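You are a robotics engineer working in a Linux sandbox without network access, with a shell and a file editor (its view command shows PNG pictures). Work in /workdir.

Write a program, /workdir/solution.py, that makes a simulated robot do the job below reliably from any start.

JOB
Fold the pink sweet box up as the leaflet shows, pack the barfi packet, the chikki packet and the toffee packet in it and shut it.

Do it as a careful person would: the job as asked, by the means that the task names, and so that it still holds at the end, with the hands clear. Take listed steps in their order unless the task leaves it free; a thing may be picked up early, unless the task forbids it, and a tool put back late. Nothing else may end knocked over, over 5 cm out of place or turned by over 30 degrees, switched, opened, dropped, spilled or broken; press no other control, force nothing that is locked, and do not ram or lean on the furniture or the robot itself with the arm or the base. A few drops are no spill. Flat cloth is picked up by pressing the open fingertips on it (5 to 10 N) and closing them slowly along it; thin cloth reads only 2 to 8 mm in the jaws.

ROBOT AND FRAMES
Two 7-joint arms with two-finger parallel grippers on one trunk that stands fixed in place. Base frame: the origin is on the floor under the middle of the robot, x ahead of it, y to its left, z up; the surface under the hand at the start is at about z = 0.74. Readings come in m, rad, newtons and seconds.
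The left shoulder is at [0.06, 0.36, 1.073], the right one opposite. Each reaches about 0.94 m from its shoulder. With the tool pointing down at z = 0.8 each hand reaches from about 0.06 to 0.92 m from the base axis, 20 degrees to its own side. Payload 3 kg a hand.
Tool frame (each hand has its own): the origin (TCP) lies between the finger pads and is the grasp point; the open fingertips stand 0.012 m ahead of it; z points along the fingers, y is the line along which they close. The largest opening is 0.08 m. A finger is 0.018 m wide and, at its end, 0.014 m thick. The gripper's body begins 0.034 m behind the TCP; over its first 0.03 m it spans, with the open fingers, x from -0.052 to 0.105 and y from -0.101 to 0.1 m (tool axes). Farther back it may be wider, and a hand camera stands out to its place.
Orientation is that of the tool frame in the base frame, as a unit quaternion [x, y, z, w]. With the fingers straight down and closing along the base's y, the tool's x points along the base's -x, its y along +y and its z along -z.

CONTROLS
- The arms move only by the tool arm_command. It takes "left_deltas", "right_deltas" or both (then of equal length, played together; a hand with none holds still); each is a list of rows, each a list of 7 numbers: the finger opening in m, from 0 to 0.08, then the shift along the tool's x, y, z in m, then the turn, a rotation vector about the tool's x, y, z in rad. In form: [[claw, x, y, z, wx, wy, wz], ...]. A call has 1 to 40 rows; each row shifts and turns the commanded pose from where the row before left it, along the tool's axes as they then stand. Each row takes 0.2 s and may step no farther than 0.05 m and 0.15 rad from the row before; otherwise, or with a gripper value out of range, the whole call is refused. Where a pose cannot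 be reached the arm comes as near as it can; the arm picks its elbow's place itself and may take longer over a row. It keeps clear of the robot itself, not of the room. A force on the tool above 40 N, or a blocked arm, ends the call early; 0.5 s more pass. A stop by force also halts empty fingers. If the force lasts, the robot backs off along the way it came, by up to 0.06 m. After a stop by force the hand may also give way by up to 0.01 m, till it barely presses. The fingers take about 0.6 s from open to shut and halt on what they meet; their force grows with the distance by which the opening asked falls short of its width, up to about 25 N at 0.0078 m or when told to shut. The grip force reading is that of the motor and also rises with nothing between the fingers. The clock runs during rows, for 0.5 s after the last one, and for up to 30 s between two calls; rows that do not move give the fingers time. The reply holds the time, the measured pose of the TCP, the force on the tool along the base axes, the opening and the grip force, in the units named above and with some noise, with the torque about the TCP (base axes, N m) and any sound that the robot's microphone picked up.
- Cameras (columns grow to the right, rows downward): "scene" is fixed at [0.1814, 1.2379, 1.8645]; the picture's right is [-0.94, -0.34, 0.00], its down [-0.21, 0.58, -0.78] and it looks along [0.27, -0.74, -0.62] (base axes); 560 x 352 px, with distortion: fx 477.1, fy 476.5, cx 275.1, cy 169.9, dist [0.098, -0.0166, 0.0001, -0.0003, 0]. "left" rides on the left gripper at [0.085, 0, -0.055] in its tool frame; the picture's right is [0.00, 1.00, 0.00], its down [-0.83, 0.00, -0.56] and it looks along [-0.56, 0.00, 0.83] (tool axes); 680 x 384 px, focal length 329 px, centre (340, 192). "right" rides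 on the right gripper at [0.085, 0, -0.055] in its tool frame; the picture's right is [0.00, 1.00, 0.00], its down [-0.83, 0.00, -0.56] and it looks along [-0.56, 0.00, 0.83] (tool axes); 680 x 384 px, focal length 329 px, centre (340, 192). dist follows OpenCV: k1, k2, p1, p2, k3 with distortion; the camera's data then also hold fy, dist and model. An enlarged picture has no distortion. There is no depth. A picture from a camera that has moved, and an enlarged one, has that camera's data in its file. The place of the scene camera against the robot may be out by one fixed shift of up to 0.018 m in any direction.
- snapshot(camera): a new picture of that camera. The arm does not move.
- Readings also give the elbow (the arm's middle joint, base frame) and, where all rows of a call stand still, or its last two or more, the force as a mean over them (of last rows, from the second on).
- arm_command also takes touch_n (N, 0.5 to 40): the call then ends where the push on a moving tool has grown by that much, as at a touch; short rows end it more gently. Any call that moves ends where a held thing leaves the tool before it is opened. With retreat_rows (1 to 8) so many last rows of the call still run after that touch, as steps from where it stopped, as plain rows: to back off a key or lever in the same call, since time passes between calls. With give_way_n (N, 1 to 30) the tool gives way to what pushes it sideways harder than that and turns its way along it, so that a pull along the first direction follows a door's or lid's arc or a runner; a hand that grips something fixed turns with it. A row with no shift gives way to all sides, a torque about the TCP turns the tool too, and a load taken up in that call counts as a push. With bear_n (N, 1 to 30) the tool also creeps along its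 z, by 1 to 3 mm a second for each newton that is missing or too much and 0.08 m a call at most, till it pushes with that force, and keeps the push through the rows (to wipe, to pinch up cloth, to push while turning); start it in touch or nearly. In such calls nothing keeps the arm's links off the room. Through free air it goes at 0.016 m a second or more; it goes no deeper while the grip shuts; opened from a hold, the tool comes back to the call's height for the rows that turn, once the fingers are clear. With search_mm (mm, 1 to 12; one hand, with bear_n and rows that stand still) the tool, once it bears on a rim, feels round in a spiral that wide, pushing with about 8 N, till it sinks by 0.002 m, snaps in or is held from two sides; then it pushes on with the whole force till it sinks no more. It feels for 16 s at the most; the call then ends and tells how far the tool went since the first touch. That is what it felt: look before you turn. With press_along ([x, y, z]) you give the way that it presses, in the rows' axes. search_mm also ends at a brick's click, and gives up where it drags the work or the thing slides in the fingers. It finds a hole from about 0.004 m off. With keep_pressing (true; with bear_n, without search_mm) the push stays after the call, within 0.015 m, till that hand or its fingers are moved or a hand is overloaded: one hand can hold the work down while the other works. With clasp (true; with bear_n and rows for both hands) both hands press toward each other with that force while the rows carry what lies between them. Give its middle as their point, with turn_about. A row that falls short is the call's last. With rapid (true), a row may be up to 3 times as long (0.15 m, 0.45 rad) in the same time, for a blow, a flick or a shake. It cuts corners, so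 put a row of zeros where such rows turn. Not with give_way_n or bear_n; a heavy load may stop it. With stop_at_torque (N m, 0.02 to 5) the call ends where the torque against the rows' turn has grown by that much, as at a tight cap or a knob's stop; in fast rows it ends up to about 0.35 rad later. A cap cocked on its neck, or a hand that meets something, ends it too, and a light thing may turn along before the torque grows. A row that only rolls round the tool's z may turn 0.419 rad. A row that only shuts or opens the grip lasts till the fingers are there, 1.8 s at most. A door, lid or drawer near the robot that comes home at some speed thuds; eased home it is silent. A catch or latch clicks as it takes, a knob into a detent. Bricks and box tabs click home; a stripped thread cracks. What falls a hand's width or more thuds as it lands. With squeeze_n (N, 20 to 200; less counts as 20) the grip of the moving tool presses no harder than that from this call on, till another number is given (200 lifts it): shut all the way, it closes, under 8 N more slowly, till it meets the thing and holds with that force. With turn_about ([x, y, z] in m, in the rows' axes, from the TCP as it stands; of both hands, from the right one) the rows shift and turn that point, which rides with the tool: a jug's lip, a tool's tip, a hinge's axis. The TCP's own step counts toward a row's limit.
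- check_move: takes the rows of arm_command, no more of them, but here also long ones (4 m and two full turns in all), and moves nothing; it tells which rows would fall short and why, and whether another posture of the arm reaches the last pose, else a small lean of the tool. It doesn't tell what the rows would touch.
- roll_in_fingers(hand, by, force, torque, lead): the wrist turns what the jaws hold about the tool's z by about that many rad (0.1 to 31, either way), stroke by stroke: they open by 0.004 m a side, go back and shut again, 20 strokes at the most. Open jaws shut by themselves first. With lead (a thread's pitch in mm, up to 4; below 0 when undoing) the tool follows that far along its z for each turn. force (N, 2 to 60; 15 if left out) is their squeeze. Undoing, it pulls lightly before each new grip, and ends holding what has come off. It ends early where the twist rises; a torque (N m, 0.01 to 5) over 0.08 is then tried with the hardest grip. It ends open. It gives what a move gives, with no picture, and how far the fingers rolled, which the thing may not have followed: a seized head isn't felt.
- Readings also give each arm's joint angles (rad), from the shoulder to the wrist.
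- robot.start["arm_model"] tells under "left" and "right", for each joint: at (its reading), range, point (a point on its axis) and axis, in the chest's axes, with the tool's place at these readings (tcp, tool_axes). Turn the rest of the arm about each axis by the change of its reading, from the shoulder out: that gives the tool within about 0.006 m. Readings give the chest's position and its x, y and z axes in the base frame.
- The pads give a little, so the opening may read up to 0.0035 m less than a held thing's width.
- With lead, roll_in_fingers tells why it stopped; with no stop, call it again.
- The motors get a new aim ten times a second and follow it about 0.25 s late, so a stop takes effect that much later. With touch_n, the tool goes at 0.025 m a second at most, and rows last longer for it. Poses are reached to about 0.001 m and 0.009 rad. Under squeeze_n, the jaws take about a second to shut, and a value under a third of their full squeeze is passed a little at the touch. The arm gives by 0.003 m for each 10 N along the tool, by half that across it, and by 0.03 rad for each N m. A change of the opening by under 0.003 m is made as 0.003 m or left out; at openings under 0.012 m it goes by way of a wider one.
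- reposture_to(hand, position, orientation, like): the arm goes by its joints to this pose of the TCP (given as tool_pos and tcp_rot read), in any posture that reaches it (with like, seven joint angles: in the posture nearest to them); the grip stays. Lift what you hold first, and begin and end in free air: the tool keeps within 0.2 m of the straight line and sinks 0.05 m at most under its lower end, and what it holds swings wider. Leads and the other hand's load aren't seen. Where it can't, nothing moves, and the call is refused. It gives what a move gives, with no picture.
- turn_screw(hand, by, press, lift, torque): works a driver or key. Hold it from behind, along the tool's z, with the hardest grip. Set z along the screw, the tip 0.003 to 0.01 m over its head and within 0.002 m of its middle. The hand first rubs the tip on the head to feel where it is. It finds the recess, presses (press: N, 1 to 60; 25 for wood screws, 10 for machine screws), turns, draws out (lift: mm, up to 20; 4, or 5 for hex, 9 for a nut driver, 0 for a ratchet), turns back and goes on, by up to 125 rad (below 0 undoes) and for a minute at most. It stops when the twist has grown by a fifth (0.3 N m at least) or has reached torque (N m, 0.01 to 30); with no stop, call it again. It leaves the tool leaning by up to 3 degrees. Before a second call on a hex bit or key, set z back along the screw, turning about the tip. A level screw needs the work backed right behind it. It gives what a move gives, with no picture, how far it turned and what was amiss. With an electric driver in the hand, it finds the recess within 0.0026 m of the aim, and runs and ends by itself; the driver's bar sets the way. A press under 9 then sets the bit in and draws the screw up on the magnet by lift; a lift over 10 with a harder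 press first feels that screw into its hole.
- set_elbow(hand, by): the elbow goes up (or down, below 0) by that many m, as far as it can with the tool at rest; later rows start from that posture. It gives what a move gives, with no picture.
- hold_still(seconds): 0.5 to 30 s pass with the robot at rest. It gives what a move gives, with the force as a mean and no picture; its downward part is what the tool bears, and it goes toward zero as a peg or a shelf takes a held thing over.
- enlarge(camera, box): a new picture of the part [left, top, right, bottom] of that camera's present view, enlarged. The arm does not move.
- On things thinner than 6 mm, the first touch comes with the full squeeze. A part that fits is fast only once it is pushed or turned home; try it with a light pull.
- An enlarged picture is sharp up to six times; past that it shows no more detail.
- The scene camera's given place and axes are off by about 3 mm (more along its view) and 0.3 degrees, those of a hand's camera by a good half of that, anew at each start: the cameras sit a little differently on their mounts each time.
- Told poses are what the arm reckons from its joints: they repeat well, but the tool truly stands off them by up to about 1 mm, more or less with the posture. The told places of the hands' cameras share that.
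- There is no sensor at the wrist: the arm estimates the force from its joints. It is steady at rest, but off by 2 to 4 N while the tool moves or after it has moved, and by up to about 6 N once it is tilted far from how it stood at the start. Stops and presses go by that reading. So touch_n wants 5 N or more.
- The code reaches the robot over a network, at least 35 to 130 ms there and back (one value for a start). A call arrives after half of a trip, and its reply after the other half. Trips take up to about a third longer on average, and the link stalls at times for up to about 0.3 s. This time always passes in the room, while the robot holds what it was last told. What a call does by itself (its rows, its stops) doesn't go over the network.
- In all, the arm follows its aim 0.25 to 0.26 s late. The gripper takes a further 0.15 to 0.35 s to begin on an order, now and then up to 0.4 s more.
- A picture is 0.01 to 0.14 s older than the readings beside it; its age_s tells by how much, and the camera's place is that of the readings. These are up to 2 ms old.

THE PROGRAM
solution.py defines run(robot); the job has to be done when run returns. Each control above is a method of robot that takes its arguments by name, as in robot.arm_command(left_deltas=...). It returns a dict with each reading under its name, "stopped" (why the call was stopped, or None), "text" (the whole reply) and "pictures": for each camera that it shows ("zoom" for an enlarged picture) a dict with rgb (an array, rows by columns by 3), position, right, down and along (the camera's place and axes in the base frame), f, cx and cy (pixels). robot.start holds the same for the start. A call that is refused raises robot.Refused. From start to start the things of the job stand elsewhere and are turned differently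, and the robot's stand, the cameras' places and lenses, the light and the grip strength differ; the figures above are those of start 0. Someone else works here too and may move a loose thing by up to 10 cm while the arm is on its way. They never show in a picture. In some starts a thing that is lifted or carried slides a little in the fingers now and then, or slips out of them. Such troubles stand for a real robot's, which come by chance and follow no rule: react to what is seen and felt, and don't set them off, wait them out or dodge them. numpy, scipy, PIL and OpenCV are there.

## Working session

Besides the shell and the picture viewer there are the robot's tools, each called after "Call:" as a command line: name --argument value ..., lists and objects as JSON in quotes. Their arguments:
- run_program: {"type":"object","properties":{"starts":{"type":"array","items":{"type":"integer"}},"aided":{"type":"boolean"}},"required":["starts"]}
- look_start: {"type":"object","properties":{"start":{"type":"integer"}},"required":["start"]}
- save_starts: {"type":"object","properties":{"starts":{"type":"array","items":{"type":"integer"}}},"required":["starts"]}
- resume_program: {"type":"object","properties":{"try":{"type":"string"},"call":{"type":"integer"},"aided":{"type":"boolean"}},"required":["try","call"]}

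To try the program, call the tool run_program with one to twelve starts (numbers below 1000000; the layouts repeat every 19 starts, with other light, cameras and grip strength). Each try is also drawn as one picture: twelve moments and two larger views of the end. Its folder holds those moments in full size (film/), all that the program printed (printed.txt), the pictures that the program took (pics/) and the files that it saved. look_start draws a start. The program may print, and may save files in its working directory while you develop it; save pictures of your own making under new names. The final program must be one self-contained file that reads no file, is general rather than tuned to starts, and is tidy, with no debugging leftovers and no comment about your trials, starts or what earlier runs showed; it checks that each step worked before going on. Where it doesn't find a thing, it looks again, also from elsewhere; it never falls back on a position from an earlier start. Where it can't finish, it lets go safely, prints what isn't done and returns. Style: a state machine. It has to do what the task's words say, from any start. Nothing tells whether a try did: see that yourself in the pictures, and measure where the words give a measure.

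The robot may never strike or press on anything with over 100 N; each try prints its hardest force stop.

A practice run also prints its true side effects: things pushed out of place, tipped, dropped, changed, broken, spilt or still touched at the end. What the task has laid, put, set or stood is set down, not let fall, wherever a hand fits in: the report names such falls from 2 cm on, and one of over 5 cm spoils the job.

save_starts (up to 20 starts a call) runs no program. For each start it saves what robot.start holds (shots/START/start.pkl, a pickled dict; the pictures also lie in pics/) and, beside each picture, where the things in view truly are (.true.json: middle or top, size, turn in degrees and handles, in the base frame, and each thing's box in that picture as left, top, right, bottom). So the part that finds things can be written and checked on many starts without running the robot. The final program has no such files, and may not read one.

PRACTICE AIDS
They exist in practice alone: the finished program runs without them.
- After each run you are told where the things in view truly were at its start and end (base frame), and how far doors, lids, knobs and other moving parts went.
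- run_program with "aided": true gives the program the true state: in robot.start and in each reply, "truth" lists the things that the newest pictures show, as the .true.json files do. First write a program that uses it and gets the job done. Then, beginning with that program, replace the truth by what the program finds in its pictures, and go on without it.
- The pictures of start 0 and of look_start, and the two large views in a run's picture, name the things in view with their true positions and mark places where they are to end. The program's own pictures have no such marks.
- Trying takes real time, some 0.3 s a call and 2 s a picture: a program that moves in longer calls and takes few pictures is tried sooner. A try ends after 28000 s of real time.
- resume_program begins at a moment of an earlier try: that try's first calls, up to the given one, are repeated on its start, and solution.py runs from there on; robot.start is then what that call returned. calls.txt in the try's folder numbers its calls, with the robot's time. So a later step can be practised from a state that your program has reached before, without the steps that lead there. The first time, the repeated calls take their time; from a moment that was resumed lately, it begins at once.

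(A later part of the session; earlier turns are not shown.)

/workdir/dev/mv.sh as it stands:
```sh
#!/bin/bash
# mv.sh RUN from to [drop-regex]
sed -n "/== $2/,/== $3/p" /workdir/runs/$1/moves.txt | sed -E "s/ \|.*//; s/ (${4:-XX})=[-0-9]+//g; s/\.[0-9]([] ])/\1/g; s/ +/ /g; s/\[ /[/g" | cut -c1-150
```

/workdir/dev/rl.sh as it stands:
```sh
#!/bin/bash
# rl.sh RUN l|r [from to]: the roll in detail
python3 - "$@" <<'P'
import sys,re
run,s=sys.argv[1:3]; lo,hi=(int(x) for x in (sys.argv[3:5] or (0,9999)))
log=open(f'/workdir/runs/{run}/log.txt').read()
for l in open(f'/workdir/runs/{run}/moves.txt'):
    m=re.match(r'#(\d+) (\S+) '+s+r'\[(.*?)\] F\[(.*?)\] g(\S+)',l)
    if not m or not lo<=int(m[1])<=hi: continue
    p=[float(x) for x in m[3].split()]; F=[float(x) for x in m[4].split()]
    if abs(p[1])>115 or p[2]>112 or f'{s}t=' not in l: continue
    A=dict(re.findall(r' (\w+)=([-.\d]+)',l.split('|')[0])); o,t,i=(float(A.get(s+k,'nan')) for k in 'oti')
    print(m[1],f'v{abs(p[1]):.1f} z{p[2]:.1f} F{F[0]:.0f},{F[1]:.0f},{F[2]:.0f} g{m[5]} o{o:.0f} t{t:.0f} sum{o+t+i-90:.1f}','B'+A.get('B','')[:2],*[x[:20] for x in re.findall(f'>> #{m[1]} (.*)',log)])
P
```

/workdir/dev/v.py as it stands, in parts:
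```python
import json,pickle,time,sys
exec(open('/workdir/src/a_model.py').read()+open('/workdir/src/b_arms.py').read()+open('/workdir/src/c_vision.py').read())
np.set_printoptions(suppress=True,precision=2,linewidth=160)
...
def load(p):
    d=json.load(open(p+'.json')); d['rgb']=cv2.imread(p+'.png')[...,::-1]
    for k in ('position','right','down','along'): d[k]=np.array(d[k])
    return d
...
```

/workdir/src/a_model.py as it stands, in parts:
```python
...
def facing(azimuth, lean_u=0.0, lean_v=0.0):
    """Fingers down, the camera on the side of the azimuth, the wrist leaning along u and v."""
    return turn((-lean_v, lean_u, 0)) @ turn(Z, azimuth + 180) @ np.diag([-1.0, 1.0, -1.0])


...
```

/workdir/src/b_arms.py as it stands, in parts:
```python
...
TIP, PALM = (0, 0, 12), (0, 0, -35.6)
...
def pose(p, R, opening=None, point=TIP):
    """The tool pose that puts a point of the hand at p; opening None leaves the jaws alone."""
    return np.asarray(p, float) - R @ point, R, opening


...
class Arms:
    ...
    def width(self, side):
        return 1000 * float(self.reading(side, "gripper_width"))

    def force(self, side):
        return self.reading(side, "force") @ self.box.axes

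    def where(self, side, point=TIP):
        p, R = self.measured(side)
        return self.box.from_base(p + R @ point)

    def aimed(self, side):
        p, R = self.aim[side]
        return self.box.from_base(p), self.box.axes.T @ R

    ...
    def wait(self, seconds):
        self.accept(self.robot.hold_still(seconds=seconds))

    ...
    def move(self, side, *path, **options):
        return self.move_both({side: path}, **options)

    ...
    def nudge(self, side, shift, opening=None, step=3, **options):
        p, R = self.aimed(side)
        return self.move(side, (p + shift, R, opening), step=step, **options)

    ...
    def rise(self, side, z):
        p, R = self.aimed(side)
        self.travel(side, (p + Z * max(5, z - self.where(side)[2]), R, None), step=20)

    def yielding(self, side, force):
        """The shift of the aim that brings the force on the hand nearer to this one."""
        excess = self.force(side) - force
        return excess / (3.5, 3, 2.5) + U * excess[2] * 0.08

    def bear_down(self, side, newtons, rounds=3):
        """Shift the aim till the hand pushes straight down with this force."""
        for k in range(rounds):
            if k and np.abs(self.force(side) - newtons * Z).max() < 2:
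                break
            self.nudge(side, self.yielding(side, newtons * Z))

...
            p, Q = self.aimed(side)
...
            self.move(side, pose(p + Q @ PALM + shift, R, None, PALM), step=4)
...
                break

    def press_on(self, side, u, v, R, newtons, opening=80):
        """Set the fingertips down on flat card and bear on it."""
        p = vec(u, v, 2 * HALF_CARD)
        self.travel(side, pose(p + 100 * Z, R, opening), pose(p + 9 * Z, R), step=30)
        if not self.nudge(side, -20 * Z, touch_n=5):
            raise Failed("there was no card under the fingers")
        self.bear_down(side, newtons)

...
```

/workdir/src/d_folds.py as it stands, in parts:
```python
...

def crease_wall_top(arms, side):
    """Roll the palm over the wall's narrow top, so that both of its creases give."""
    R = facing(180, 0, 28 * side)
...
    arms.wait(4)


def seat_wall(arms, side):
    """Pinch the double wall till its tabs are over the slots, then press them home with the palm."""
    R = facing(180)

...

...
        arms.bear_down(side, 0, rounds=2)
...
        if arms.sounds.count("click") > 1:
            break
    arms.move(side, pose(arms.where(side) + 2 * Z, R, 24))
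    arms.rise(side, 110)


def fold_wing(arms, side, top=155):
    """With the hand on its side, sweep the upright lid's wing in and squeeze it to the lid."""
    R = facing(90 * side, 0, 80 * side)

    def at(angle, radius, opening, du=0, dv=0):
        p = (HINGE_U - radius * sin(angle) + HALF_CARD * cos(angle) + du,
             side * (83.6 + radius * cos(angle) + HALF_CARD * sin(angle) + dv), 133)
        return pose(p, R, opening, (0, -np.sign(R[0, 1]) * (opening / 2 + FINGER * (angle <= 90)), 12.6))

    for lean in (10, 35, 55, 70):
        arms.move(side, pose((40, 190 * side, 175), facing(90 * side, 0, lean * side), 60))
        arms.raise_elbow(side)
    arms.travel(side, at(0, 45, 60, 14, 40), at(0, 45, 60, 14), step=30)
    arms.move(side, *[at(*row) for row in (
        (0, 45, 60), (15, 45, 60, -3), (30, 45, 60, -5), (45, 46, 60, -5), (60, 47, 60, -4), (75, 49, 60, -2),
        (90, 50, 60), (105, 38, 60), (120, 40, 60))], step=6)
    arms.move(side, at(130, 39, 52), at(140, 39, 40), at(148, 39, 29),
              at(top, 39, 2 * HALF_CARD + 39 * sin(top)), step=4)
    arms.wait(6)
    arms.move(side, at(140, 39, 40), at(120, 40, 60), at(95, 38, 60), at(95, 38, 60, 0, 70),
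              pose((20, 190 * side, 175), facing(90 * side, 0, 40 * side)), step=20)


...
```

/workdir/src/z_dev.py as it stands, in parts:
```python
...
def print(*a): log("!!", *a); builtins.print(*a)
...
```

Call:
resume_program --try "041_start4" --call 254 --aided true

```text
start 4: the program ran to its end; ended at 548 s after 75 calls; force stops 0; side effects: none; picture: runs/045_start4/film.png
truly, at the start (base frame, m): pink sweet box middle [0.425, 0.073, 0.741], turned -80.0 degrees; barfi packet middle [0.611, -0.385, 0.758], turned 11.0 degrees; pink sweet box inside top [0.429, 0.074, 0.743], turned -80.0 degrees; chikki packet middle [0.595, -0.302, 0.758], turned 11.0 degrees; toffee packet middle [0.579, -0.218, 0.758], turned 11.0 degrees; pink sweet box back wall middle [0.513, 0.089, 0.741], turned to -0.0 degrees (shut 90.0, open 0.0); pink sweet box right back ear middle [0.532, -0.024, 0.741], turned to 0.0 degrees (shut 90.0, open 0.0); pink sweet box lid middle [0.6, 0.104, 0.741], turned to -0.0 degrees (shut 90.0, open 0.0); pink sweet box right outer wall middle [0.448, -0.054, 0.741], turned to -0.0 degrees (shut 90.0, open 0.0); pink sweet box left back ear middle [0.492, 0.201, 0.741], turned to 0.0 degrees (shut 90.0, open 0.0); pink sweet box front wall middle [0.337, 0.057, 0.741], turned to 0.0 degrees (shut 90.0, open 0.0); pink sweet box left outer wall middle [0.402, 0.2, 0.741], turned to -0.0 degrees (shut 90.0, open 0.0); pink sweet box right lid wing middle [0.618, -0.003, 0.741], turned to 0.0 degrees (shut 90.0, open 0.0); pink sweet box right wall top middle [0.454, -0.092, 0.741], turned to 0.0 degrees (shut 90.0, open 0.0); pink sweet box right front ear middle [0.358, -0.054, 0.741], turned to -0.0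 degrees (shut 90.0, open 0.0); pink sweet box left lid wing middle [0.58, 0.211, 0.741], turned to 0.0 degrees (shut 90.0, open 0.0)
truly, at the end (base frame, m): pink sweet box middle [0.583, 0.265, 0.741], turned -90.0 degrees; barfi packet middle [0.611, -0.385, 0.758], turned 11.0 degrees; pink sweet box inside top [0.587, 0.265, 0.743], turned -90.0 degrees; chikki packet middle [0.595, -0.302, 0.758], turned 11.0 degrees; toffee packet middle [0.579, -0.218, 0.758], turned 11.0 degrees; pink sweet box left lid wing middle [0.637, 0.373, 0.864], turned to 1.3 degrees (shut 90.0, open 0.0); pink sweet box right lid wing middle [0.638, 0.157, 0.864], turned to -1.3 degrees (shut 90.0, open 0.0); pink sweet box left wall top middle [0.583, 0.355, 0.813], turned to 84.7 degrees (shut 90.0, open 0.0); pink sweet box right wall top middle [0.583, 0.175, 0.813], turned to 89.7 degrees (shut 90.0, open 0.0); pink sweet box tuck flap middle [0.638, 0.265, 0.949], turned to 0.7 degrees (shut 90.0, open 0.0); pink sweet box right outer wall middle [0.583, 0.172, 0.777], turned to 89.6 degrees (shut 90.0, open 0.0); pink sweet box left outer wall middle [0.583, 0.359, 0.777], turned to 89.6 degrees (shut 90.0, open 0.0); pink sweet box left inner wall middle [0.583, 0.351, 0.778], turned to 94.7 degrees (shut 90.0, open 0.0); pink sweet box right inner wall middle [0.583, 0.179, 0.778], turned to 89.8 degrees (shut 90.0, open 0.0); pink sweet box right back ear middle [0.613, 0.175, 0.776], turned to 89.5 degrees (shut 90.0, open 0.0); pink sweet box left back ear middle [0.613, 0.355, 0.776], turned to 89.5 degrees (shut 90.0, open 0.0)
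truly, parts that move: pink sweet box back wall turns from 90 (shut) to 0 (open) degrees: -0 at the start, -0 to 141.3 on the way, 89.3 at the end; pink sweet box right back ear turns from 90 (shut) to 0 (open) degrees: 0 at the start, -10.7 to 144.6 on the way, 89.5 at the end; pink sweet box lid turns from 90 (shut) to 0 (open) degrees: -0 at the start, -0.2 to 9 on the way, 0.5 at the end; pink sweet box right outer wall turns from 90 (shut) to 0 (open) degrees: -0 at the start, -0 to 90.4 on the way, 89.6 at the end; pink sweet box left back ear turns from 90 (shut) to 0 (open) degrees: 0 at the start, -10.7 to 145.7 on the way, 89.5 at the end; pink sweet box front wall turns from 90 (shut) to 0 (open) degrees: 0 at the start, 0 to 140.6 on the way, 89.9 at the end; pink sweet box left outer wall turns from 90 (shut) to 0 (open) degrees: -0 at the start, -0 to 90.3 on the way, 89.6 at the end; pink sweet box right lid wing turns from 90 (shut) to 0 (open) degrees: 0 at the start, -1.5 to 0 on the way, -1.3 at the end
The box is packed and shut.
```

```bash
cd /workdir && dev/rl.sh $(ls runs | tail -2 | head -1) l; echo; dev/rl.sh $(ls runs | tail -1) r
```

```text
224 v67.3 z59.8 F-0,-2,2 g80.0 o85 t18 sum86.1 B80
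225 v73.2 z42.0 F0,-3,0 g80.0 o84 t19 sum107.9 B80
226 v73.8 z39.9 F-2,-3,0 g80.0 o82 t19 sum108.7 B79
227 v72.2 z40.0 F0,-3,7 g80.0 o84 t19 sum109.1 B79
228 v70.3 z40.0 F-1,-2,11 g80.0 o85 t19 sum109.3 B79
229 v68.3 z40.1 F0,-2,15 g80.0 o87 t19 sum109.4 B79
230 v66.0 z40.3 F1,-2,15 g80.0 o88 t19 sum109.5 B79
231 v63.4 z40.2 F2,-2,15 g80.0 o90 t18 sum109.4 B79
232 v63.0 z40.2 F1,1,15 g80.0 o90 t19 sum109.4 B79
233 v67.2 z37.0 F-2,2,19 g80.0 o90 t27 sum116.4 B79
234 v71.8 z34.6 F-1,0,16 g80.0 o90 t30 sum122.8 B79
235 v75.5 z33.0 F2,-0,14 g80.0 o90 t35 sum128.9 B79
236 v79.1 z31.7 F0,-2,16 g80.0 o90 t46 sum133.9 B79
237 v79.2 z30.5 F3,-2,14 g80.0 o90 t59 sum134.5 B79
239 v79.6 z34.7 F1,-4,1 g80.0 o87 t56 sum130.6 B79
240 v89.0 z33.9 F2,-5,-0 g24.4 o90 t56 sum169.3 B80
241 v88.5 z34.1 F2,-5,-0 g8.8 o90 t59 sum179.9 B80
242 v87.6 z33.8 F3,-2,-0 g8.8 o90 t59 sum179.9 B80
243 v87.5 z34.0 F1,-1,-0 g8.8 o90 t59 sum180.0 B80
244 v88.0 z33.2 F1,-4,-1 g12.0 o90 t57 sum176.7 B80
245 v88.4 z31.5 F2,-4,0 g12.0 o90 t58 sum177.7 B80
246 v88.7 z30.3 F3,-4,3 g12.0 o90 t58 sum177.9 B80
247 v88.7 z30.3 F4,-5,7 g12.0 o90 t59 sum177.9 B80
248 v88.4 z30.0 F2,-3,13 g12.0 o90 t62 sum177.9 B80
249 v88.5 z29.9 F2,-5,18 g12.0 o90 t63 sum177.8 B80
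250 v88.6 z29.6 F-0,-5,22 g12.0 o90 t64 sum177.7 B80
251 v88.7 z29.5 F-2,-4,24 g9.0 o90 t66 sum180.0 B80
252 v88.6 z29.5 F4,-3,5 g9.0 o90 t66 sum180.0 B81
253 v88.1 z29.6 F0,-2,0 g9.0 o90 t66 sum180.0 B81
254 v88.7 z29.7 F0,-4,1 g12.2 o90 t64 sum178.4 B81
255 v88.8 z29.6 F3,-5,5 g12.2 o90 t65 sum178.5 B81
256 v88.7 z29.5 F4,-4,10 g12.2 o90 t66 sum178.4 B81
257 v88.7 z29.3 F2,-5,15 g12.2 o90 t68 sum178.5 B81
258 v88.6 z29.2 F4,-4,19 g12.2 o90 t69 sum178.4 B81
259 v88.9 z29.3 F-0,-5,26 g12.2 o90 t69 sum178.4 B81
260 v88.7 z29.4 F-0,-6,26 g9.0 o90 t70 sum180.1 B81
261 v88.5 z29.4 F-1,-2,8 g9.0 o90 t70 sum180.1 B81
262 v88.3 z29.2 F3,-1,-2 g9.0 o90 t70 sum180.1 B81
263 v88.2 z29.6 F-0,-5,1 g11.3 o90 t66 sum177.5 B81
264 v88.2 z29.5 F3,-5,4 g11.3 o90 t66 sum177.6 B81
265 v88.1 z29.3 F3,-4,9 g11.3 o90 t69 sum177.6 B81
266 v88.1 z29.3 F5,-4,14 g11.3 o90 t69 sum177.5 B81
267 v88.1 z29.2 F1,-5,19 g11.3 o90 t70 sum177.5 B81
268 v88.0 z29.2 F2,-4,26 g11.3 o90 t70 sum177.5 B81
269 v88.0 z29.2 F-0,-6,30 g11.3 o90 t70 sum177.5 B81
270 v87.9 z29.2 F-0,-4,32 g11.3 o90 t70 sum177.5 B81
271 v87.3 z30.7 F0,-4,-1 g24.6 o89 t64 sum167.5 B81
272 v87.8 z109.7 F1,-1,-1 g24.4 o52 t40 sum72.0 B

287 v67.6 z60.4 F-1,-1,2 g80.0 o86 t74 sum81.0 B
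288 v72.4 z43.8 F0,2,3 g80.0 o84 t90 sum100.7 B
289 v72.3 z35.0 F1,0,2 g80.0 o85 t84 sum110.1 B
290 v71.3 z34.9 F-1,-0,6 g80.0 o86 t88 sum109.9 B
291 v70.4 z34.6 F0,-2,9 g80.0 o86 t88 sum109.9 B
292 v69.9 z34.6 F-0,-2,12 g80.0 o87 t88 sum110.0 B
293 v68.4 z34.4 F1,-2,15 g80.0 o88 t88 sum110.0 B
294 v68.4 z34.4 F1,-2,14 g80.0 o88 t88 sum110.0 B
295 v66.8 z34.8 F2,-1,14 g80.0 o90 t88 sum109.9 B
296 v71.0 z31.7 F-1,0,15 g80.0 o90 t94 sum116.9 B
297 v75.3 z29.2 F3,0,15 g80.0 o90 t99 sum123.8 B
298 v79.9 z27.9 F-1,-1,17 g80.0 o90 t99 sum130.0 B
299 v83.8 z26.9 F1,-0,17 g80.0 o90 t99 sum135.6 B
300 v84.4 z26.8 F-1,1,19 g80.0 o90 t99 sum136.5 B
302 v86.8 z34.8 F1,2,-2 g80.0 o90 t99 sum133.7 B
303 v88.9 z35.2 F1,5,-1 g24.6 o89 t97 sum161.6 B
304 v88.1 z36.8 F0,4,3 g18.1 o89 t89 sum164.5 B
305 v87.8 z37.2 F-0,2,2 g17.8 o89 t87 sum165.2 B
306 v87.5 z37.9 F-2,0,0 g16.2 o89 t81 sum167.9 B
307 v89.6 z35.5 F-0,-1,1 g10.9 o90 t80 sum179.0 B heard: click, click stopped in row 1 (ri
308 v89.5 z35.7 F-0,0,1 g10.9 o90 t80 sum179.0 B
309 v90.9 z33.9 F1,1,0 g11.1 o90 t81 sum179.2 B
310 v92.0 z32.4 F2,3,2 g11.2 o90 t81 sum179.8 B
311 v92.3 z30.2 F2,5,2 g11.4 o90 t82 sum180.0 B
312 v92.5 z28.0 F0,2,3 g11.4 o90 t82 sum180.0 B
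313 v92.9 z27.9 F3,6,6 g11.5 o90 t82 sum180.0 B
314 v92.8 z27.9 F4,4,10 g11.4 o90 t82 sum180.0 B
315 v92.5 z27.3 F3,3,13 g11.1 o90 t87 sum180.0 B
316 v92.4 z27.0 F3,4,15 g10.9 o90 t90 sum179.9 B
317 v92.4 z26.9 F0,3,20 g10.9 o90 t90 sum179.9 B
318 v92.5 z29.0 F1,0,-1 g24.0 o90 t90 sum179.1 B
319 v92.9 z110.0 F0,1,-1 g24.0 o90 t90 sum179.1 B
```

```bash
cd /workdir && python3 - <<'E'
s=open('src/d_folds.py').read()
a=s.index('def crease_wall_top'); b=s.index('def fold_wing')
s=s[:a]+'''def crease_wall_top(arms, side):
    """Roll the palm over the wall's narrow top, so that both of its creases give."""
    R = facing(180, 0, 28 * side)
    arms.move(side, pose((-4, 89 * side, 86), R, None, PALM), step=8)
    arms.move(side, pose((-4, 89 * side, 72), R, None, PALM), step=3, touch_n=6)
    for lean, inward, down, rounds in ((28, 3, 13, 8), (21, 2, 15, 2), (14, 1, 17, 2), (8, 0, 19, 2), (3, -2, 21, 5)):
        arms.palm_press(side, side * V, inward, down, facing(180, 0, lean * side), rounds)
    arms.wait(4)


def seat_wall(arms, side):
    """Pinch the double wall till its tabs are over the slots, then press them home with the palm."""
    R = facing(180)

    def astride(z, opening):
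        return pose((-4, side * (97 - opening / 2), z), R, opening)

    arms.move(side, pose((-4, arms.where(side, PALM)[1], 33), R), step=3)
    arms.move(side, astride(32, 50), astride(31, 28), step=2)
    arms.move(side, *[astride(31 + k, 28 - 2.2 * k) for k in range(1, 8)])
    for _ in range(3):
        arms.nudge(side, -0.5 * side * V, 0)
        for _ in range(4):
            if arms.width(side) > 11.8:
                arms.nudge(side, 2 * Z)
                arms.nudge(side, -2 * Z)
        arms.bear_down(side, 0, rounds=2)
        arms.nudge(side, 0.8 * side * V - 0.5 * Z, 10.2)
        arms.palm_press(side, -side * V, 5, 23, R, 12)
        if arms.sounds.count("click") > 1:
            break
    arms.move(side, pose(arms.where(side) + 2 * Z, R, 24))
    arms.rise(side, 110)


'''+s[b:]
open('src/d_folds.py','w').write(s)
s=open('src/b_arms.py').read()
a=s.index('    def palm_press'); b=s.index('    def press_on')
s=s[:a]+'''    def palm_press(self, side, across, sideways, down, R, rounds):
        """Roll the palm to the turn R and press in short steps till both forces are felt."""
        for _ in range(rounds):
            p, Q = self.aimed(side)
            shift = np.clip(self.yielding(side, (sideways + 2) * across + (down + 3) * Z), -2.5, 2.5)
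            self.move(side, pose(p + Q @ PALM + shift, R, None, PALM), step=4)
            if self.force(side) @ across > sideways and self.force(side)[2] > down:
                break

'''+s[b:]
open('src/b_arms.py','w').write(s)
E
sed -n '/== lift the front/,$p' runs/041_start5/log.txt | cut -c1-140 | head -12; dev/mv.sh 041_start5 "lift the front" XXX | head -32 | cut -c1-90;  dev/mv.sh 041_start1 "lift the front" XXX | head -13 | cut -c1-90
```

```text
== lift the front wall #14 t=24
  look#16l 0.97 at [436.8 132.8] -7.3 true[-0.3 -1.4] -0.2 F=0 
  look#23l 0.98 at [436.6 133.3] -7.4 true[-0.  -1.8] -0.2  
  look#31l 0.97 at [436.9 133.4] -7.5 true[-0.  -1.7] -0.1 F=3 
  look#39l 0.98 at [435.2 132.6] -7.7 true[ 0.3 -1.7] -0.1  
  look#47l 0.98 at [435.3 133.1] -7.9 true[ 0.6 -2.3] -0.0 F=16 
== fold the front wall #47 t=74
  look#49l 0.97 at [435.8 133. ] -7.9 true[ 0.1 -2.3] -0.0 F=16 
  look#57l 0.97 at [435.3 132.3] -7.9 true[-0.1 -1.8] -0.1  
   >> #58 left hand out of reach, approached as far as the arm can: row 11 (row 11: joint 4 at its end (1 is at the shoulder); short by 0.02
  look#63l 0.97 at [435.1 132.4] -7.9 true[ 0.1 -1.8] -0.1 F=10 
  look#71l 0.98 at [433.9 132.1] -8.0 true[ 0.4 -2.2] -0.0  
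== lift the front wall
#15 24 l[-15 199 230] F[-2. -1 -0] g80 true[-0 -0] -0.3
#17 28 r[60 -49 12] F[1. -0 0] g80 true[-0 -1] -0.1
#18 29 r[60 -49 5] F[-0 -0 -0] g80 touch true[-0 -1] -0.1
#19 30 r[60 -49 4] F[-1 -5 20] g80 true[-0 -1] -0.2
#20 31 r[60 -49 4] F[-1 -3 25] g80 true[-0 -1] -0.2
#21 32 r[60 -49 4] F[0 -2 26] g80 true[-0 -1] -0.2
#22 33 l[-16. 199 230] F[-3. -1 0] g80 true[-0 -1] -0.2
#24 38 l[-184 40 16] F[-3 0 1] g80 true[0 -1] -0.2
#25 40 l[-183 40 5. ] F[-1 -0 -0] g80 true[0 -1] -0.2
#26 40 l[-183 39 7] F[-2 0. -1] g80 true[0 -1] -0.2
#27 42 l[-178 40 7] F[-5 0 -1] g79 true[0 -1] -0.2
#28 45 l[-156 40 64] F[-2 -0 -1] g80 F=3 true[0 -1] -0.3
#29 47 l[-189 40 54] F[-0 -0 0. ] g80 F=3 true[0 -1] -0.3
#30 49 l[-14 198 229. ] F[-2 -0 0] g80 F=3 true[0 -1] -0.3
#32 51 r[56 -53 46. ] F[-0 -1 0] g80 F=3 true[-1 -2] -0.2
#33 53 r[60 -49 11] F[-1 -2 0] g80 F=3 true[-1 -2] -0.2
#34 55 r[61. -49 5] F[1 -0 0] g80 touch F=3 true[-1 -2] -0.3
#35 56 r[60 -49 4] F[0 -5 19] g79 F=3 true[-1 -2] -0.3
#36 57 r[60 -49 4] F[1. -3 25] g79 F=3 true[-1 -2] -0.2
#37 58 r[60 -49 4] F[-0 -2 27] g79 F=3 true[-1 -2] -0.2
#38 59 l[-15 199 229] F[-1 -0 1. ] g80 F=3 true[-1 -2] -0.2
#40 63 l[-184 40 15] F[-2. -0 0] g80 F=3 true[0 -1] -0.1
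#41 64 l[-184 40 5] F[-2 -1 0] g80 F=3 true[0 -1] -0.1
#42 65 l[-184 40 7] F[-2 -1 0] g80 F=3 true[0 -1] -0.1
#43 67 l[-178 40 7] F[-6 -0 -0] g79 F=3 true[0 -1] -0.1
#44 70 l[-157 40 63] F[-5 0 -4] g79 F=42 true[0 -1] -0.3
#45 71 l[-189 39 53] F[-0 -0 1] g80 F=16 true[0 -1] -0.2
#46 74 l[-16 198 228] F[-1 -0 -0] g80 F=16 true[0 -1] -0.3
== fold the front wall
#48 76 l[-17 199 229] F[-1 0 -0] g80 F=16 true[0 -2] -0.0
#50 78 r[60. -51 45] F[2 -1 -1] g80 F=16 true[-0 -2] -0.1
== lift the front wall
#15 24 l[-80 182 230] F[-1 0 -2] g80 true[0 -1] -0.0
#17 27 r[60 -49 11] F[-3 -1 -0] g80 true[0 -1] 0.1
#18 29 r[60 -50 5. ] F[-0 0 1] g80 touch true[0 -1] 0.1
#19 30 r[60 -50 4] F[-0 -6 22. ] g80 true[0 -1] 0.1
#20 31 r[60 -50 4] F[-0. -3 24] g80 true[0 -1] 0.1
#21 32 r[60 -50 4] F[0 -1 25] g80 true[0 -1] 0.1
#22 33 l[-81 182 230] F[-0 -0. -2. ] g80 true[0 -1] 0.1
#24 36 l[-182 38 16] F[0 0 -0] g80 true[0 -1] 0.1
#25 37 l[-182 38 6] F[-2 0 4] g79 true[0 -1] 0.1
#26 38 l[-183. 38 7] F[-1. 0 -0] g80 true[0 -1] 0.1
#27 40 l[-176 39 7] F[-9 1 3] g78 true[0 -1] 0.1
#28 41 l[-175 39 16] F[-0 0 -1] g80 touch true[3 -1] -0.9
```

```bash
cd /workdir && grep ">>" runs/041_start5/log.txt | cut -c1-250 | head -3; grep -h ">>" runs/041_start*/log.txt | grep -v "heard\|left the tool" | sed -E 's/>> #[0-9]+ //; s/[0-9.]+/N/g' | cut -c1-150 | sort | uniq -c; dev/mv.sh 041_start5 "fold the front" XXX | sed -n 6,12p| cut -c1-90; grep -E "^#5[89] " runs/041_start5/moves.txt | sed 's/.*|//'; for s in 1 2 3 4 6 9 13; do dev/mv.sh 041_start$s "lift the front" "fold the front" | grep -E '\[-1[5-8][0-9]\.? ' | grep -v " 1[56]\.\?\] F.*g80 true" | sed 's/true.*//' | cut -d' ' -f3- | tr '\n' ';' | cut -c1-420; echo; done
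```

```text
   >> #58 left hand out of reach, approached as far as the arm can: row 11 (row 11: joint 4 at its end (1 is at the shoulder); short by 0.025 m and 0.017 rad)
   >> #72 left hand out of reach, approached as far as the arm can: row 10 (row 10: joint 4 at its end (1 is at the shoulder); short by 0.008 m and 0.0 rad)
   >> #86 left hand out of reach, approached as far as the arm can: row 10 (row 10: joint 4 at its end (1 is at the shoulder); short by 0.008 m and 0.0 rad)
      4    left hand out of reach, approached as far as the arm can: row N (row N: joint N at its end (N is at the shoulder); short by N m and N rad)
      1    right hand out of reach, approached as far as the arm can: row N (row N: the arm is stretched; short by N m and N rad)
      2    right hand out of reach, approached as far as the arm can: row N (row N: the arm would meet the robot's body; short by N m and N rad)
      4    stopped in row N (left hand): the force on the tool passed its limit at N N (the readings are from after the stop); the commanded pose is now the m
      2    stopped in row N (right hand): the force on the tool passed its limit at N N (the readings are from after the stop); the commanded pose is now the 
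#53 83 r[135 -54 4] F[-0 -2 17] g80 true[-0 -2] -0.1
#54 84 r[135 -54 4] F[-0 -2 22] g80 true[-0 -2] -0.1
#55 85 r[135 -54 4] F[1 0 23] g80 true[-0 -2] -0.1
#56 86 l[-17 199 229] F[-1 -0 0. ] g80 true[-0 -2] -0.1
#58 89 l[-167 62 106] F[-3. -1. 1] g80 F=16 true[-0. -1] -0.1
#59 96 l[-62 50 38] F[-1 -1 0] g80 F=10 true[-0. -1] -0.0
#61 107 l[-126 50 94] F[-2 -1 -1] g80 F=10 true[-0. -1] -0.1
 le[-191.   158.  1126.8] [ -24.  -80.   89.  174.   89.   81. -115.] re[ 304.1 -222.9 1240.9] [ 25.  45.  14. 109.   6.  17. -53.]
 le[ -62.1   58.7 1108. ] [ -54.  -80.  104.  153.   98.   75. -125.] re[ 304.1 -222.9 1240.9] [ 25.  45.  14. 109.   6.  17. -53.]
l[-182 38 6] F[-2 0 4] g79 ;l[-183. 38 7] F[-1. 0 -0] g80 ;l[-176 39 7] F[-9 1 3] g78 ;l[-175 39 16] F[-0 0 -1] g80 touch ;l[-163 39 85] F[0 -1 -2] g80 ;l[-163 39 260. ] F[-1 -1 -2. ] g80 ;l[-184. 39 7. ] F[-2 -2 4] g79 ;l[-184 39 7] F[0 0 -0] g79 ;l[-177 40 7] F[-10. 2 3. ] g78 ;l[-157 40 62] F[-5 0 -3. ] g79 F=42 ;l[-187 40 54] F[0 1 -2] g80 F=16 ;

r[-183 -39 5] F[-1 1 2. ] g80 ;r[-183 -38 7] F[-0 0 1] g80 ;r[-176 -38 7] F[-9 -0 2] g79 ;r[-161 -39 58] F[-7 -2 -0] g79 F=37 ;

r[-183 -40 13] F[0 1 0] g80 ;r[-183. -39 6] F[-2 -2 7] g79 ;r[-183 -39 6] F[-0 -1 4. ] g79 ;r[-177 -39 6] F[-9 -2 8] g78 ;r[-159. -41 59] F[-7 -1 2] g79 F=38 ;r[-188 -40 50. ] F[1 1 1] g80 F=14 ;

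r[-182 -39 14] F[0 -0 -0] g80 ;r[-181 -39 6] F[-2 -1 8] g79 ;r[-182. -39 6] F[-0 -0 4. ] g79 ;r[-177 -38 6] F[-9 -1 5] g78 ;r[-157 -40 63. ] F[-6 -2 -1] g79 F=42 ;r[-187 -39 53] F[1 -1 -0] g80 F=16 ;

r[-182 -40 6] F[-0 -1 3] g79 ;r[-182 -40 7] F[0 -0 0] g80 ;r[-177 -40 7] F[-9 0 4] g78 ;r[-156 -40 63] F[-0 0 -1] g80 F=13 ;r[-187 -40 53. ] F[-0 -0 -1] g80 F=13 ;

r[-183 -39 14] F[1 1 1] g80 ;r[-183 -40 7. ] F[-4 1 8] g79 ;r[-183 -40 7] F[-0 0 4] g79 ;r[-177 -40 7. ] F[-8 1. 6] g78 ;r[-158 -41 62] F[-5 -0 -0] g79 F=41 ;r[-188 -40 53] F[1 -0 0] g80 F=15 ;

r[-182 -39 6] F[-1 -2 3] g79 ;r[-183 -39 7. ] F[-0 -1. 2] g79 ;r[-175 -40. 7] F[-8 -1 3] g78 ;r[-155 -40 63] F[0. -1 2] g80 F=16 ;r[-186 -40 53] F[0. -1 1] g80 F=14 ;
```

```bash
cd /workdir && python3 - <<'E'
import json,glob
for s in range(19):
    T={}
    for f in glob.glob(f'shots/{s}/pics/*.true.json'):
        d=json.load(open(f)); d=d['things'] if isinstance(d,dict) and 'things' in d else d
        for t in d: T[t['name']]=t
    b=T.get('pink sweet box'); l=T.get('sweet box leaflet')
    print(s,[round(1000*x) for x in b['centre'][:2]],round(b['yaw']+90),l and [round(1000*x) for x in l['centre'][:2]],end=' | ')
E
grep -h -B1 -A1 ">>.*out of reach" runs/041_start[1-46-9]*/log.txt runs/041_start13/log.txt | cut -c1-170 | head; grep -E "^#2[78] " runs/041_start1/moves.txt | sed 's/.*|//'
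sed -n '/== pack the chikki/,$p' runs/041_start1/log.txt | cut -c1-150
```

```text
0 [569, 142] -11 None | 1 [513, 113] -27 None | 2 [531, 116] 0 None | 3 [527, 127] 4 [941, 141] | 4 [425, 73] 10 None | 5 [436, 131] -7 [887, 59] | 6 [612, 230] 47 None | 7 [571, 1] -13 None | 8 [537, -13] -7 None | 9 [506, 162] 44 [840, 29] | 10 [524, 172] 2 None | 11 [427, 113] 18 None | 12 [421, 148] 7 [894, 102] | 13 [431, 59] 18 [842, -20] | 14 [603, 183] 1 None | 15 [467, 102] 14 None | 16 [422, 163] 20 None | 17 [508, 132] -19 None | 18 [522, 78] -19 [942, 30] |   look#23r 0.97 at [531.6 115.4] 0.2 true[-0.3  0.4] -0.0 L=3/0 
   >> #28 right hand out of reach, approached as far as the arm can: row 10 (row 10: the arm would meet the robot's body; short by 0.001 m and 0.0 rad)
  look#31r 0.97 at [532.6 115.3] 0.6 true[-0.4  0.4] 0.1 F=12 L=3/0 
--
  look#22r 0.98 at [526.2 127.9] 3.7 true[ 0.7 -0.8] -0.0  
   >> #27 right hand out of reach, approached as far as the arm can: row 11 (row 11: the arm would meet the robot's body; short by 0.003 m and 0.0 rad)
  look#30r 0.98 at [527.3 127.3] 4.4 true[ 0.7 -0.6] -0.0 F=15 
--
== calibrate the cameras #3 t=3
   >> #10 right hand out of reach, approached as far as the arm can: row 13 (row 13: the arm is stretched; short by 0.026 m and 0.122 rad)
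 le[ 216.1  296.1 1353.1] [ 22.  17.   0. 158.  -3.  13. -92.] re[ 291.1 -221.2 1257. ] [ 28.  41.  11. 117.   0.   8. -28.]
 le[ 208.2  300.  1358. ] [ 22.  15.   0. 158.  -3.  18. -92.] re[ 291.1 -220.  1257.1] [ 28.  41.  11. 117.   0.   9. -28.]
== pack the chikki packet #447 t=749
  fit#451 chikki 1.00 [ 542.4 -294.2  762.7   51.2] (array([ 1.4,  0.8, -3.3]), np.float64(0.2), 0)
  fit#453 chikki 0.99 [ 542.4 -293.9  762.6   51.2] (array([ 1.4,  1.1, -3.4]), np.float64(0.2), 0)
  fit#455 chikki 0.99 [ 543.6 -292.6  763.5   51.2] (array([ 2.6,  2.4, -2.5]), np.float64(0.2), 0)
   >> #457 stopped in row 7 (right hand): the force on the tool passed its limit at 40 N (the readings are from after the stop); the commanded pose is
!! pack the chikki packet: a move was stopped: stopped in row 7 (right hand): the force on the tool passed its limit at 40 N (the readings are from af
  look#464l 0.93 at [551.1 163.5] 0.8 true[-0.7 -2.3] 0.1 B=89 L=-65 lbe=93/90 lt=90/86 li=90/93 
  fit#466 chikki 0.27 [562.2 165.5 774.3  87.2] (array([ 20.2, 460.5,   8.3]), np.float64(36.2), 0)
  fit#470 chikki 1.00 [ 542.5 -294.4  763.3   51.2] (array([ 0.5,  0.6, -2.7]), np.float64(0.2), 0)
  fit#472 chikki 0.99 [ 542.6 -294.2  762.9   51.2] (array([ 0.6,  0.8, -3.1]), np.float64(0.2), 0)
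  fit#474 chikki 0.99 [ 544.2 -292.9  763.7   51.2] (array([ 2.2,  2.1, -2.3]), np.float64(0.2), 0)
  look#482l 0.94 at [551.  163.2] 0.9 true[-0.7 -2. ] 0.0 B=89 L=-65 lt=90/86 li=90/93 
  look#490l 0.92 at [551.1 163.2] 0.9 true[-1.  -2.2] 0.0 B=89 L=-65 lt=90/86 li=90/93 
  fit#492 chikki 0.82 [557.4 164.5 773.8  91.1] (array([ 0.4,  0.5, -1.2]), np.float64(0.1), 0)
== pack the toffee packet #492 t=822
  fit#496 toffee 1.00 [ 608.5 -347.8  764.6   51.2] (array([ 0.5,  0.2, -1.4]), np.float64(0.2), 0)
  fit#498 toffee 1.00 [ 608.7 -347.4  764.5   51.2] (array([ 0.7,  0.6, -1.5]), np.float64(0.2), 0)
  fit#500 toffee 1.00 [ 610.  -346.7  764.    51.2] (array([ 2. ,  1.3, -2. ]), np.float64(0.2), 0)
  look#508l 0.91 at [551.1 163. ] 0.8 true[-0.8 -1.8] 0.1 B=89 L=-64 lt=90/86 li=90/93 
  look#516l 0.91 at [551.1 163.2] 0.9 true[-0.9 -2. ] -0.1 B=89 L=-65 lt=90/86 li=90/93 
  fit#518 toffee 0.89 [557.6 163.  788.9  91.1] (array([ 0.6,  0. , -2.1]), np.float64(0.1), 0)
== shut the lid #518 t=864
  look#520l 0.87 at [551.  163.2] 0.8 true[-0.8 -2. ] -0.0 B=89 L=-65 T=73/70 lbe=93/90 lt=90/86 li=90/93 
  look#526l 0.89 at [551.2 163.1] 0.9 true[-0.9 -2. ] -0.0 B=90 L=-65 lt=90/86 li=90/93 
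  look#532l 0.87 at [551.1 163.1] 0.8 true[-1.  -1.7] -0.2 B=90 L=-65 lt=90/86 li=90/93 
   >> #540 stopped in row 13 (left hand): the held thing left the tool; the commanded pose is now the measured one
!! shut the lid: a move was stopped: stopped in row 13 (left hand): the held thing left the tool; the commanded pose is now the measured one
  look#550l 0.30 at [519.5 112.7] -1.5 true[ 3.6 46.1] 5.5 B=110 L=93 lbe=93/90 lt=90/86 li=90/93 6.1s
  look#552l 0.61 at [523.7 159.8] 3.0 true[ 0.3 -1.2] 1.1 F=86/89 B=109/91 L=93/59 T=72/107 lt=90/86 6.5s
== end #552 t=926
!! The box is packed and shut.
```

```bash
cd /workdir && dev/mv.sh 041_start1 "shut the lid" XXX 'r[fb]e|l[fb]e|[lr][oti]' | sed -n 9,20p | cut -c1-110;  dev/mv.sh 041_start6 "shut the lid" XXX 'r[fb]e|l[fb]e|[lr][oti]' | sed -n 2,34p | cut -c1-110; grep -E "^#45[4-7] " runs/041_start1/moves.txt | sed 's/ \(.\|..\|...\)=[-0-9]*//g' | cut -c1-70; sed -n '/== pack the chikki/,/== pack the toffee/p' runs/041_start4/log.txt | cut -c1-130 | sed -n 4,9p
```

```text
#528 881 r[-55 -33 45] F[-2 1 1] g2 F=89 B=89 true[-0 -2. ] -0.0
#529 883 r[-55 -33 45] F[-1 -3 9] g2 F=90 B=89 true[-1 -1] -0.2
#530 883 r[-55 -33 45] F[0 0 10] g2 F=89 B=89 true[-1 -1] -0.3
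#531 884 l[12 199 229] F[-1 -0 -0] g79 F=89 B=89 true[-1 -1] -0.3
#533 887 l[192 29 162] F[-1 -0 -0] g49 F=89 T=70 B=89 L=-65 lw=90 true[-1 -1] -0.1
#534 891 l[79. 29 162] F[6 -1 6] g49 T=109 F=89 L=-27 lw=90 B=91 rw=90 true[-1 -1] -0.1
#535 892 r[-57. -33 45] F[-3 2 3] g2 T=110 F=89 L=-27 lw=90 B=91 rw=90 true[-2 -2] 0.1
#536 893 r[-57 -34 44] F[-4. 1 2] g29 T=113 F=89 L=-28 lw=90 B=91 rw=90 true[-2 -2] 0.4
#537 895 r[-57 -34 94] F[-5 -1. -0] g29 T=111 L=-34 F=89 lw=90 rw=90 B=91 true[-7 -6] 5.4
#538 897 r[-100 -219 179] F[-2 1 1] g29 T=114 L=-34 lw=90 rw=90 B=91 true[-7 -6] 5.5
#539 903 l[-18 29 95] F[-2 -0 3] g50 T=126 L=52 lw=90 F=89 B=91 rw=90 true[-5 -4] 4.1
#540 906 l[-48 29 97] F[-1 -1 1] g50 touch L=62 T=110 lw=90 F=89 B=91 rw=90 true[-27. -4] 3.0
#510 878 l[11 200 230. ] F[-0 -1 0] g79 T=71 lw=91 rw=91 L=-65 B=89 F=89 true[-0 -0] 0.1
#512 882 r[8 -198 230] F[2 0 -1. ] g79 rw=91 lw=91 true[-0 -0] 0.2
#513 883 r[9 -199 230] F[2 -0 -0] g79 lw=91 rw=91 true[-0 -0] 0.2
#514 elbow right [172 -258. 1361] [204 -314 1362] [0.017, 0.248, 0.539, 2.058, 0.031, 0.782, -1.052]
#515 888 r[-58 -32 109] F[0 0 -0] g35 F=89 B=89 rw=91 true[-0 -0] 0.1
#516 889 l[11 200 230] F[-1 -0 0] g79 F=89 B=89 rw=91 true[-0 -0] 0.1
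#518 893 r[-59 -32 45] F[1 -0 -0] g27 F=89 B=89 true[-0 -0] 0.1
#519 894 r[-55. -33. 45] F[0 0 -1] g10 F=89 B=89 true[-0 -0] 0.1
#520 895 l[11 200 230. ] F[-1. -0 0] g79 F=90 B=89 true[0. -0] -0.1
#521 896 r[-54 -33. 45] F[1. 0 -1] g2 F=90 B=89 true[0. -0] -0.1
#522 897 r[-54 -32 45] F[0 0 -1] g29 F=90 B=89 true[0. -0] -0.1
#523 899 r[-54 -33. 179] F[2 -0 -2] g29 F=90 rw=91 L=-65 lw=91 B=89 true[0 -0] -0.2
#524 901 r[-50 -181. 210. ] F[1 -0 -1. ] g29 lw=91 rw=91 true[-0 -0] -0.1
#525 902 r[8 -199 229] F[-0 2 -1] g80 lw=91 rw=91 true[-0 -0] -0.1
#526 903 r[8 -199 229] F[-0 2 -1] g80 lw=91 rw=91 true[-0 -0] -0.1
#527 904 l[11 200 229] F[-0 0 0] g79 lw=91 rw=91 true[-0 -0] -0.1
#529 906 r[8 -200. 229] F[-0 2 -1] g80 lw=91 rw=91 true[-0 -0] -0.1
#530 907 r[8 -200. 229] F[-0 2 -1] g80 lw=91 rw=91 true[-0 -0] -0.1
#531 909 r[-59 -32 109] F[1 -1. -1] g36 F=90 B=89 rw=91 true[-0 -0] -0.1
#532 910 l[10 200 229] F[-1 0 -0] g79 F=90 B=89 rw=91 true[-0 -0] -0.1
#534 914 r[-58 -32 45] F[0 -0 -0] g24 F=90 B=89 true[-0 -0] -0.0
#535 915 r[-55 -32 45] F[1 0 -1. ] g3 F=90 B=89 true[-0 -0] -0.0
#536 917 r[-55 -32 45] F[1 -2 8] g2 F=90 B=89 true[-0 -0] -0.0
#537 917 r[-55 -32 45] F[-0 -2 12] g2 F=90 B=89 true[-0 -0] -0.0
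#538 918 r[-55. -32 45] F[1. 1. 10] g2 F=90 B=89 true[-0 -0] -0.0
#539 919 l[10 200 230. ] F[-1 0 -0] g79 F=90 B=89 true[-0 -0] -0.0
#541 922 l[193 29 163] F[-2 0 -1] g49 F=90 T=71 B=89 L=-65 lw=91 true[-0 -0] -0.1
#542 927 l[80 30 163] F[5 -1 6] g49 T=109 F=89 L=-27 lw=91 B=91 rw=91 true[-0 -0] -0.2
#543 928 r[-56. -32 45] F[0 2 2] g2 T=109 F=89 L=-27 lw=91 B=91 rw=91 true[-0 -0] -0.3
#544 929 r[-56 -32 44] F[-1 -0 -3] g29 T=112 F=89 L=-27 lw=91 B=91 rw=91 true[-1 -0] 0.0
#545 931 r[-56 -33 92] F[0 -0. -4] g29 T=111 L=-35 F=89 lw=91 rw=91 B=91 true[-8 -5] 6.5
#546 933 r[-100 -220 178] F[2 -0 -0] g29 T=113 L=-35 lw=91 rw=91 B=91 true[-8 -5] 6.6
#547 939 l[-18 29 96] F[-1 -1 2. ] g50 T=126 L=51 lw=91 F=89 B=91 rw=91 true[-6 -3] 5.1
#454 761.9 r[ -16.3 -457.8   67.4] F[-2.1  3.   1.6] g66.8 true[-0.7 -
#456 763.2 r[ -16.  -457.8   29.9] F[-1.6  1.   0.9] g66.8 true[-0.7 -
#457 765.1 r[ -15.7 -457.5    9.7] F[-1.7  1.7 -0.9] g66.8 touch true[
  fit#459 chikki 1.00 [ 598.1 -301.6  763.2   10.7] (array([ 3.1,  0.4, -2.8]), np.float64(-0.3), 0)
   >> #465 heard: thud
   >> #465 stopped in row 1 (right hand): the held thing left the tool; the commanded pose is now the measured one
!! pack the chikki packet: a move was stopped: stopped in row 1 (right hand): the held thing left the tool; the commanded pose is 
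  look#472l 0.79 at [535.1 164.4] 0.2 true[-1.1 -1.1] -0.2 B=89 L=-65 lbe=93/90 lt=90/85 li=90/95 rfe=90/87 rbe=90/85 ro=90/50 rt=
  fit#474 chikki 0.13 [545.  165.4 775.9  88.1] (array([-49. , 466.4,   9.9]), np.float64(77.1), 0)
```

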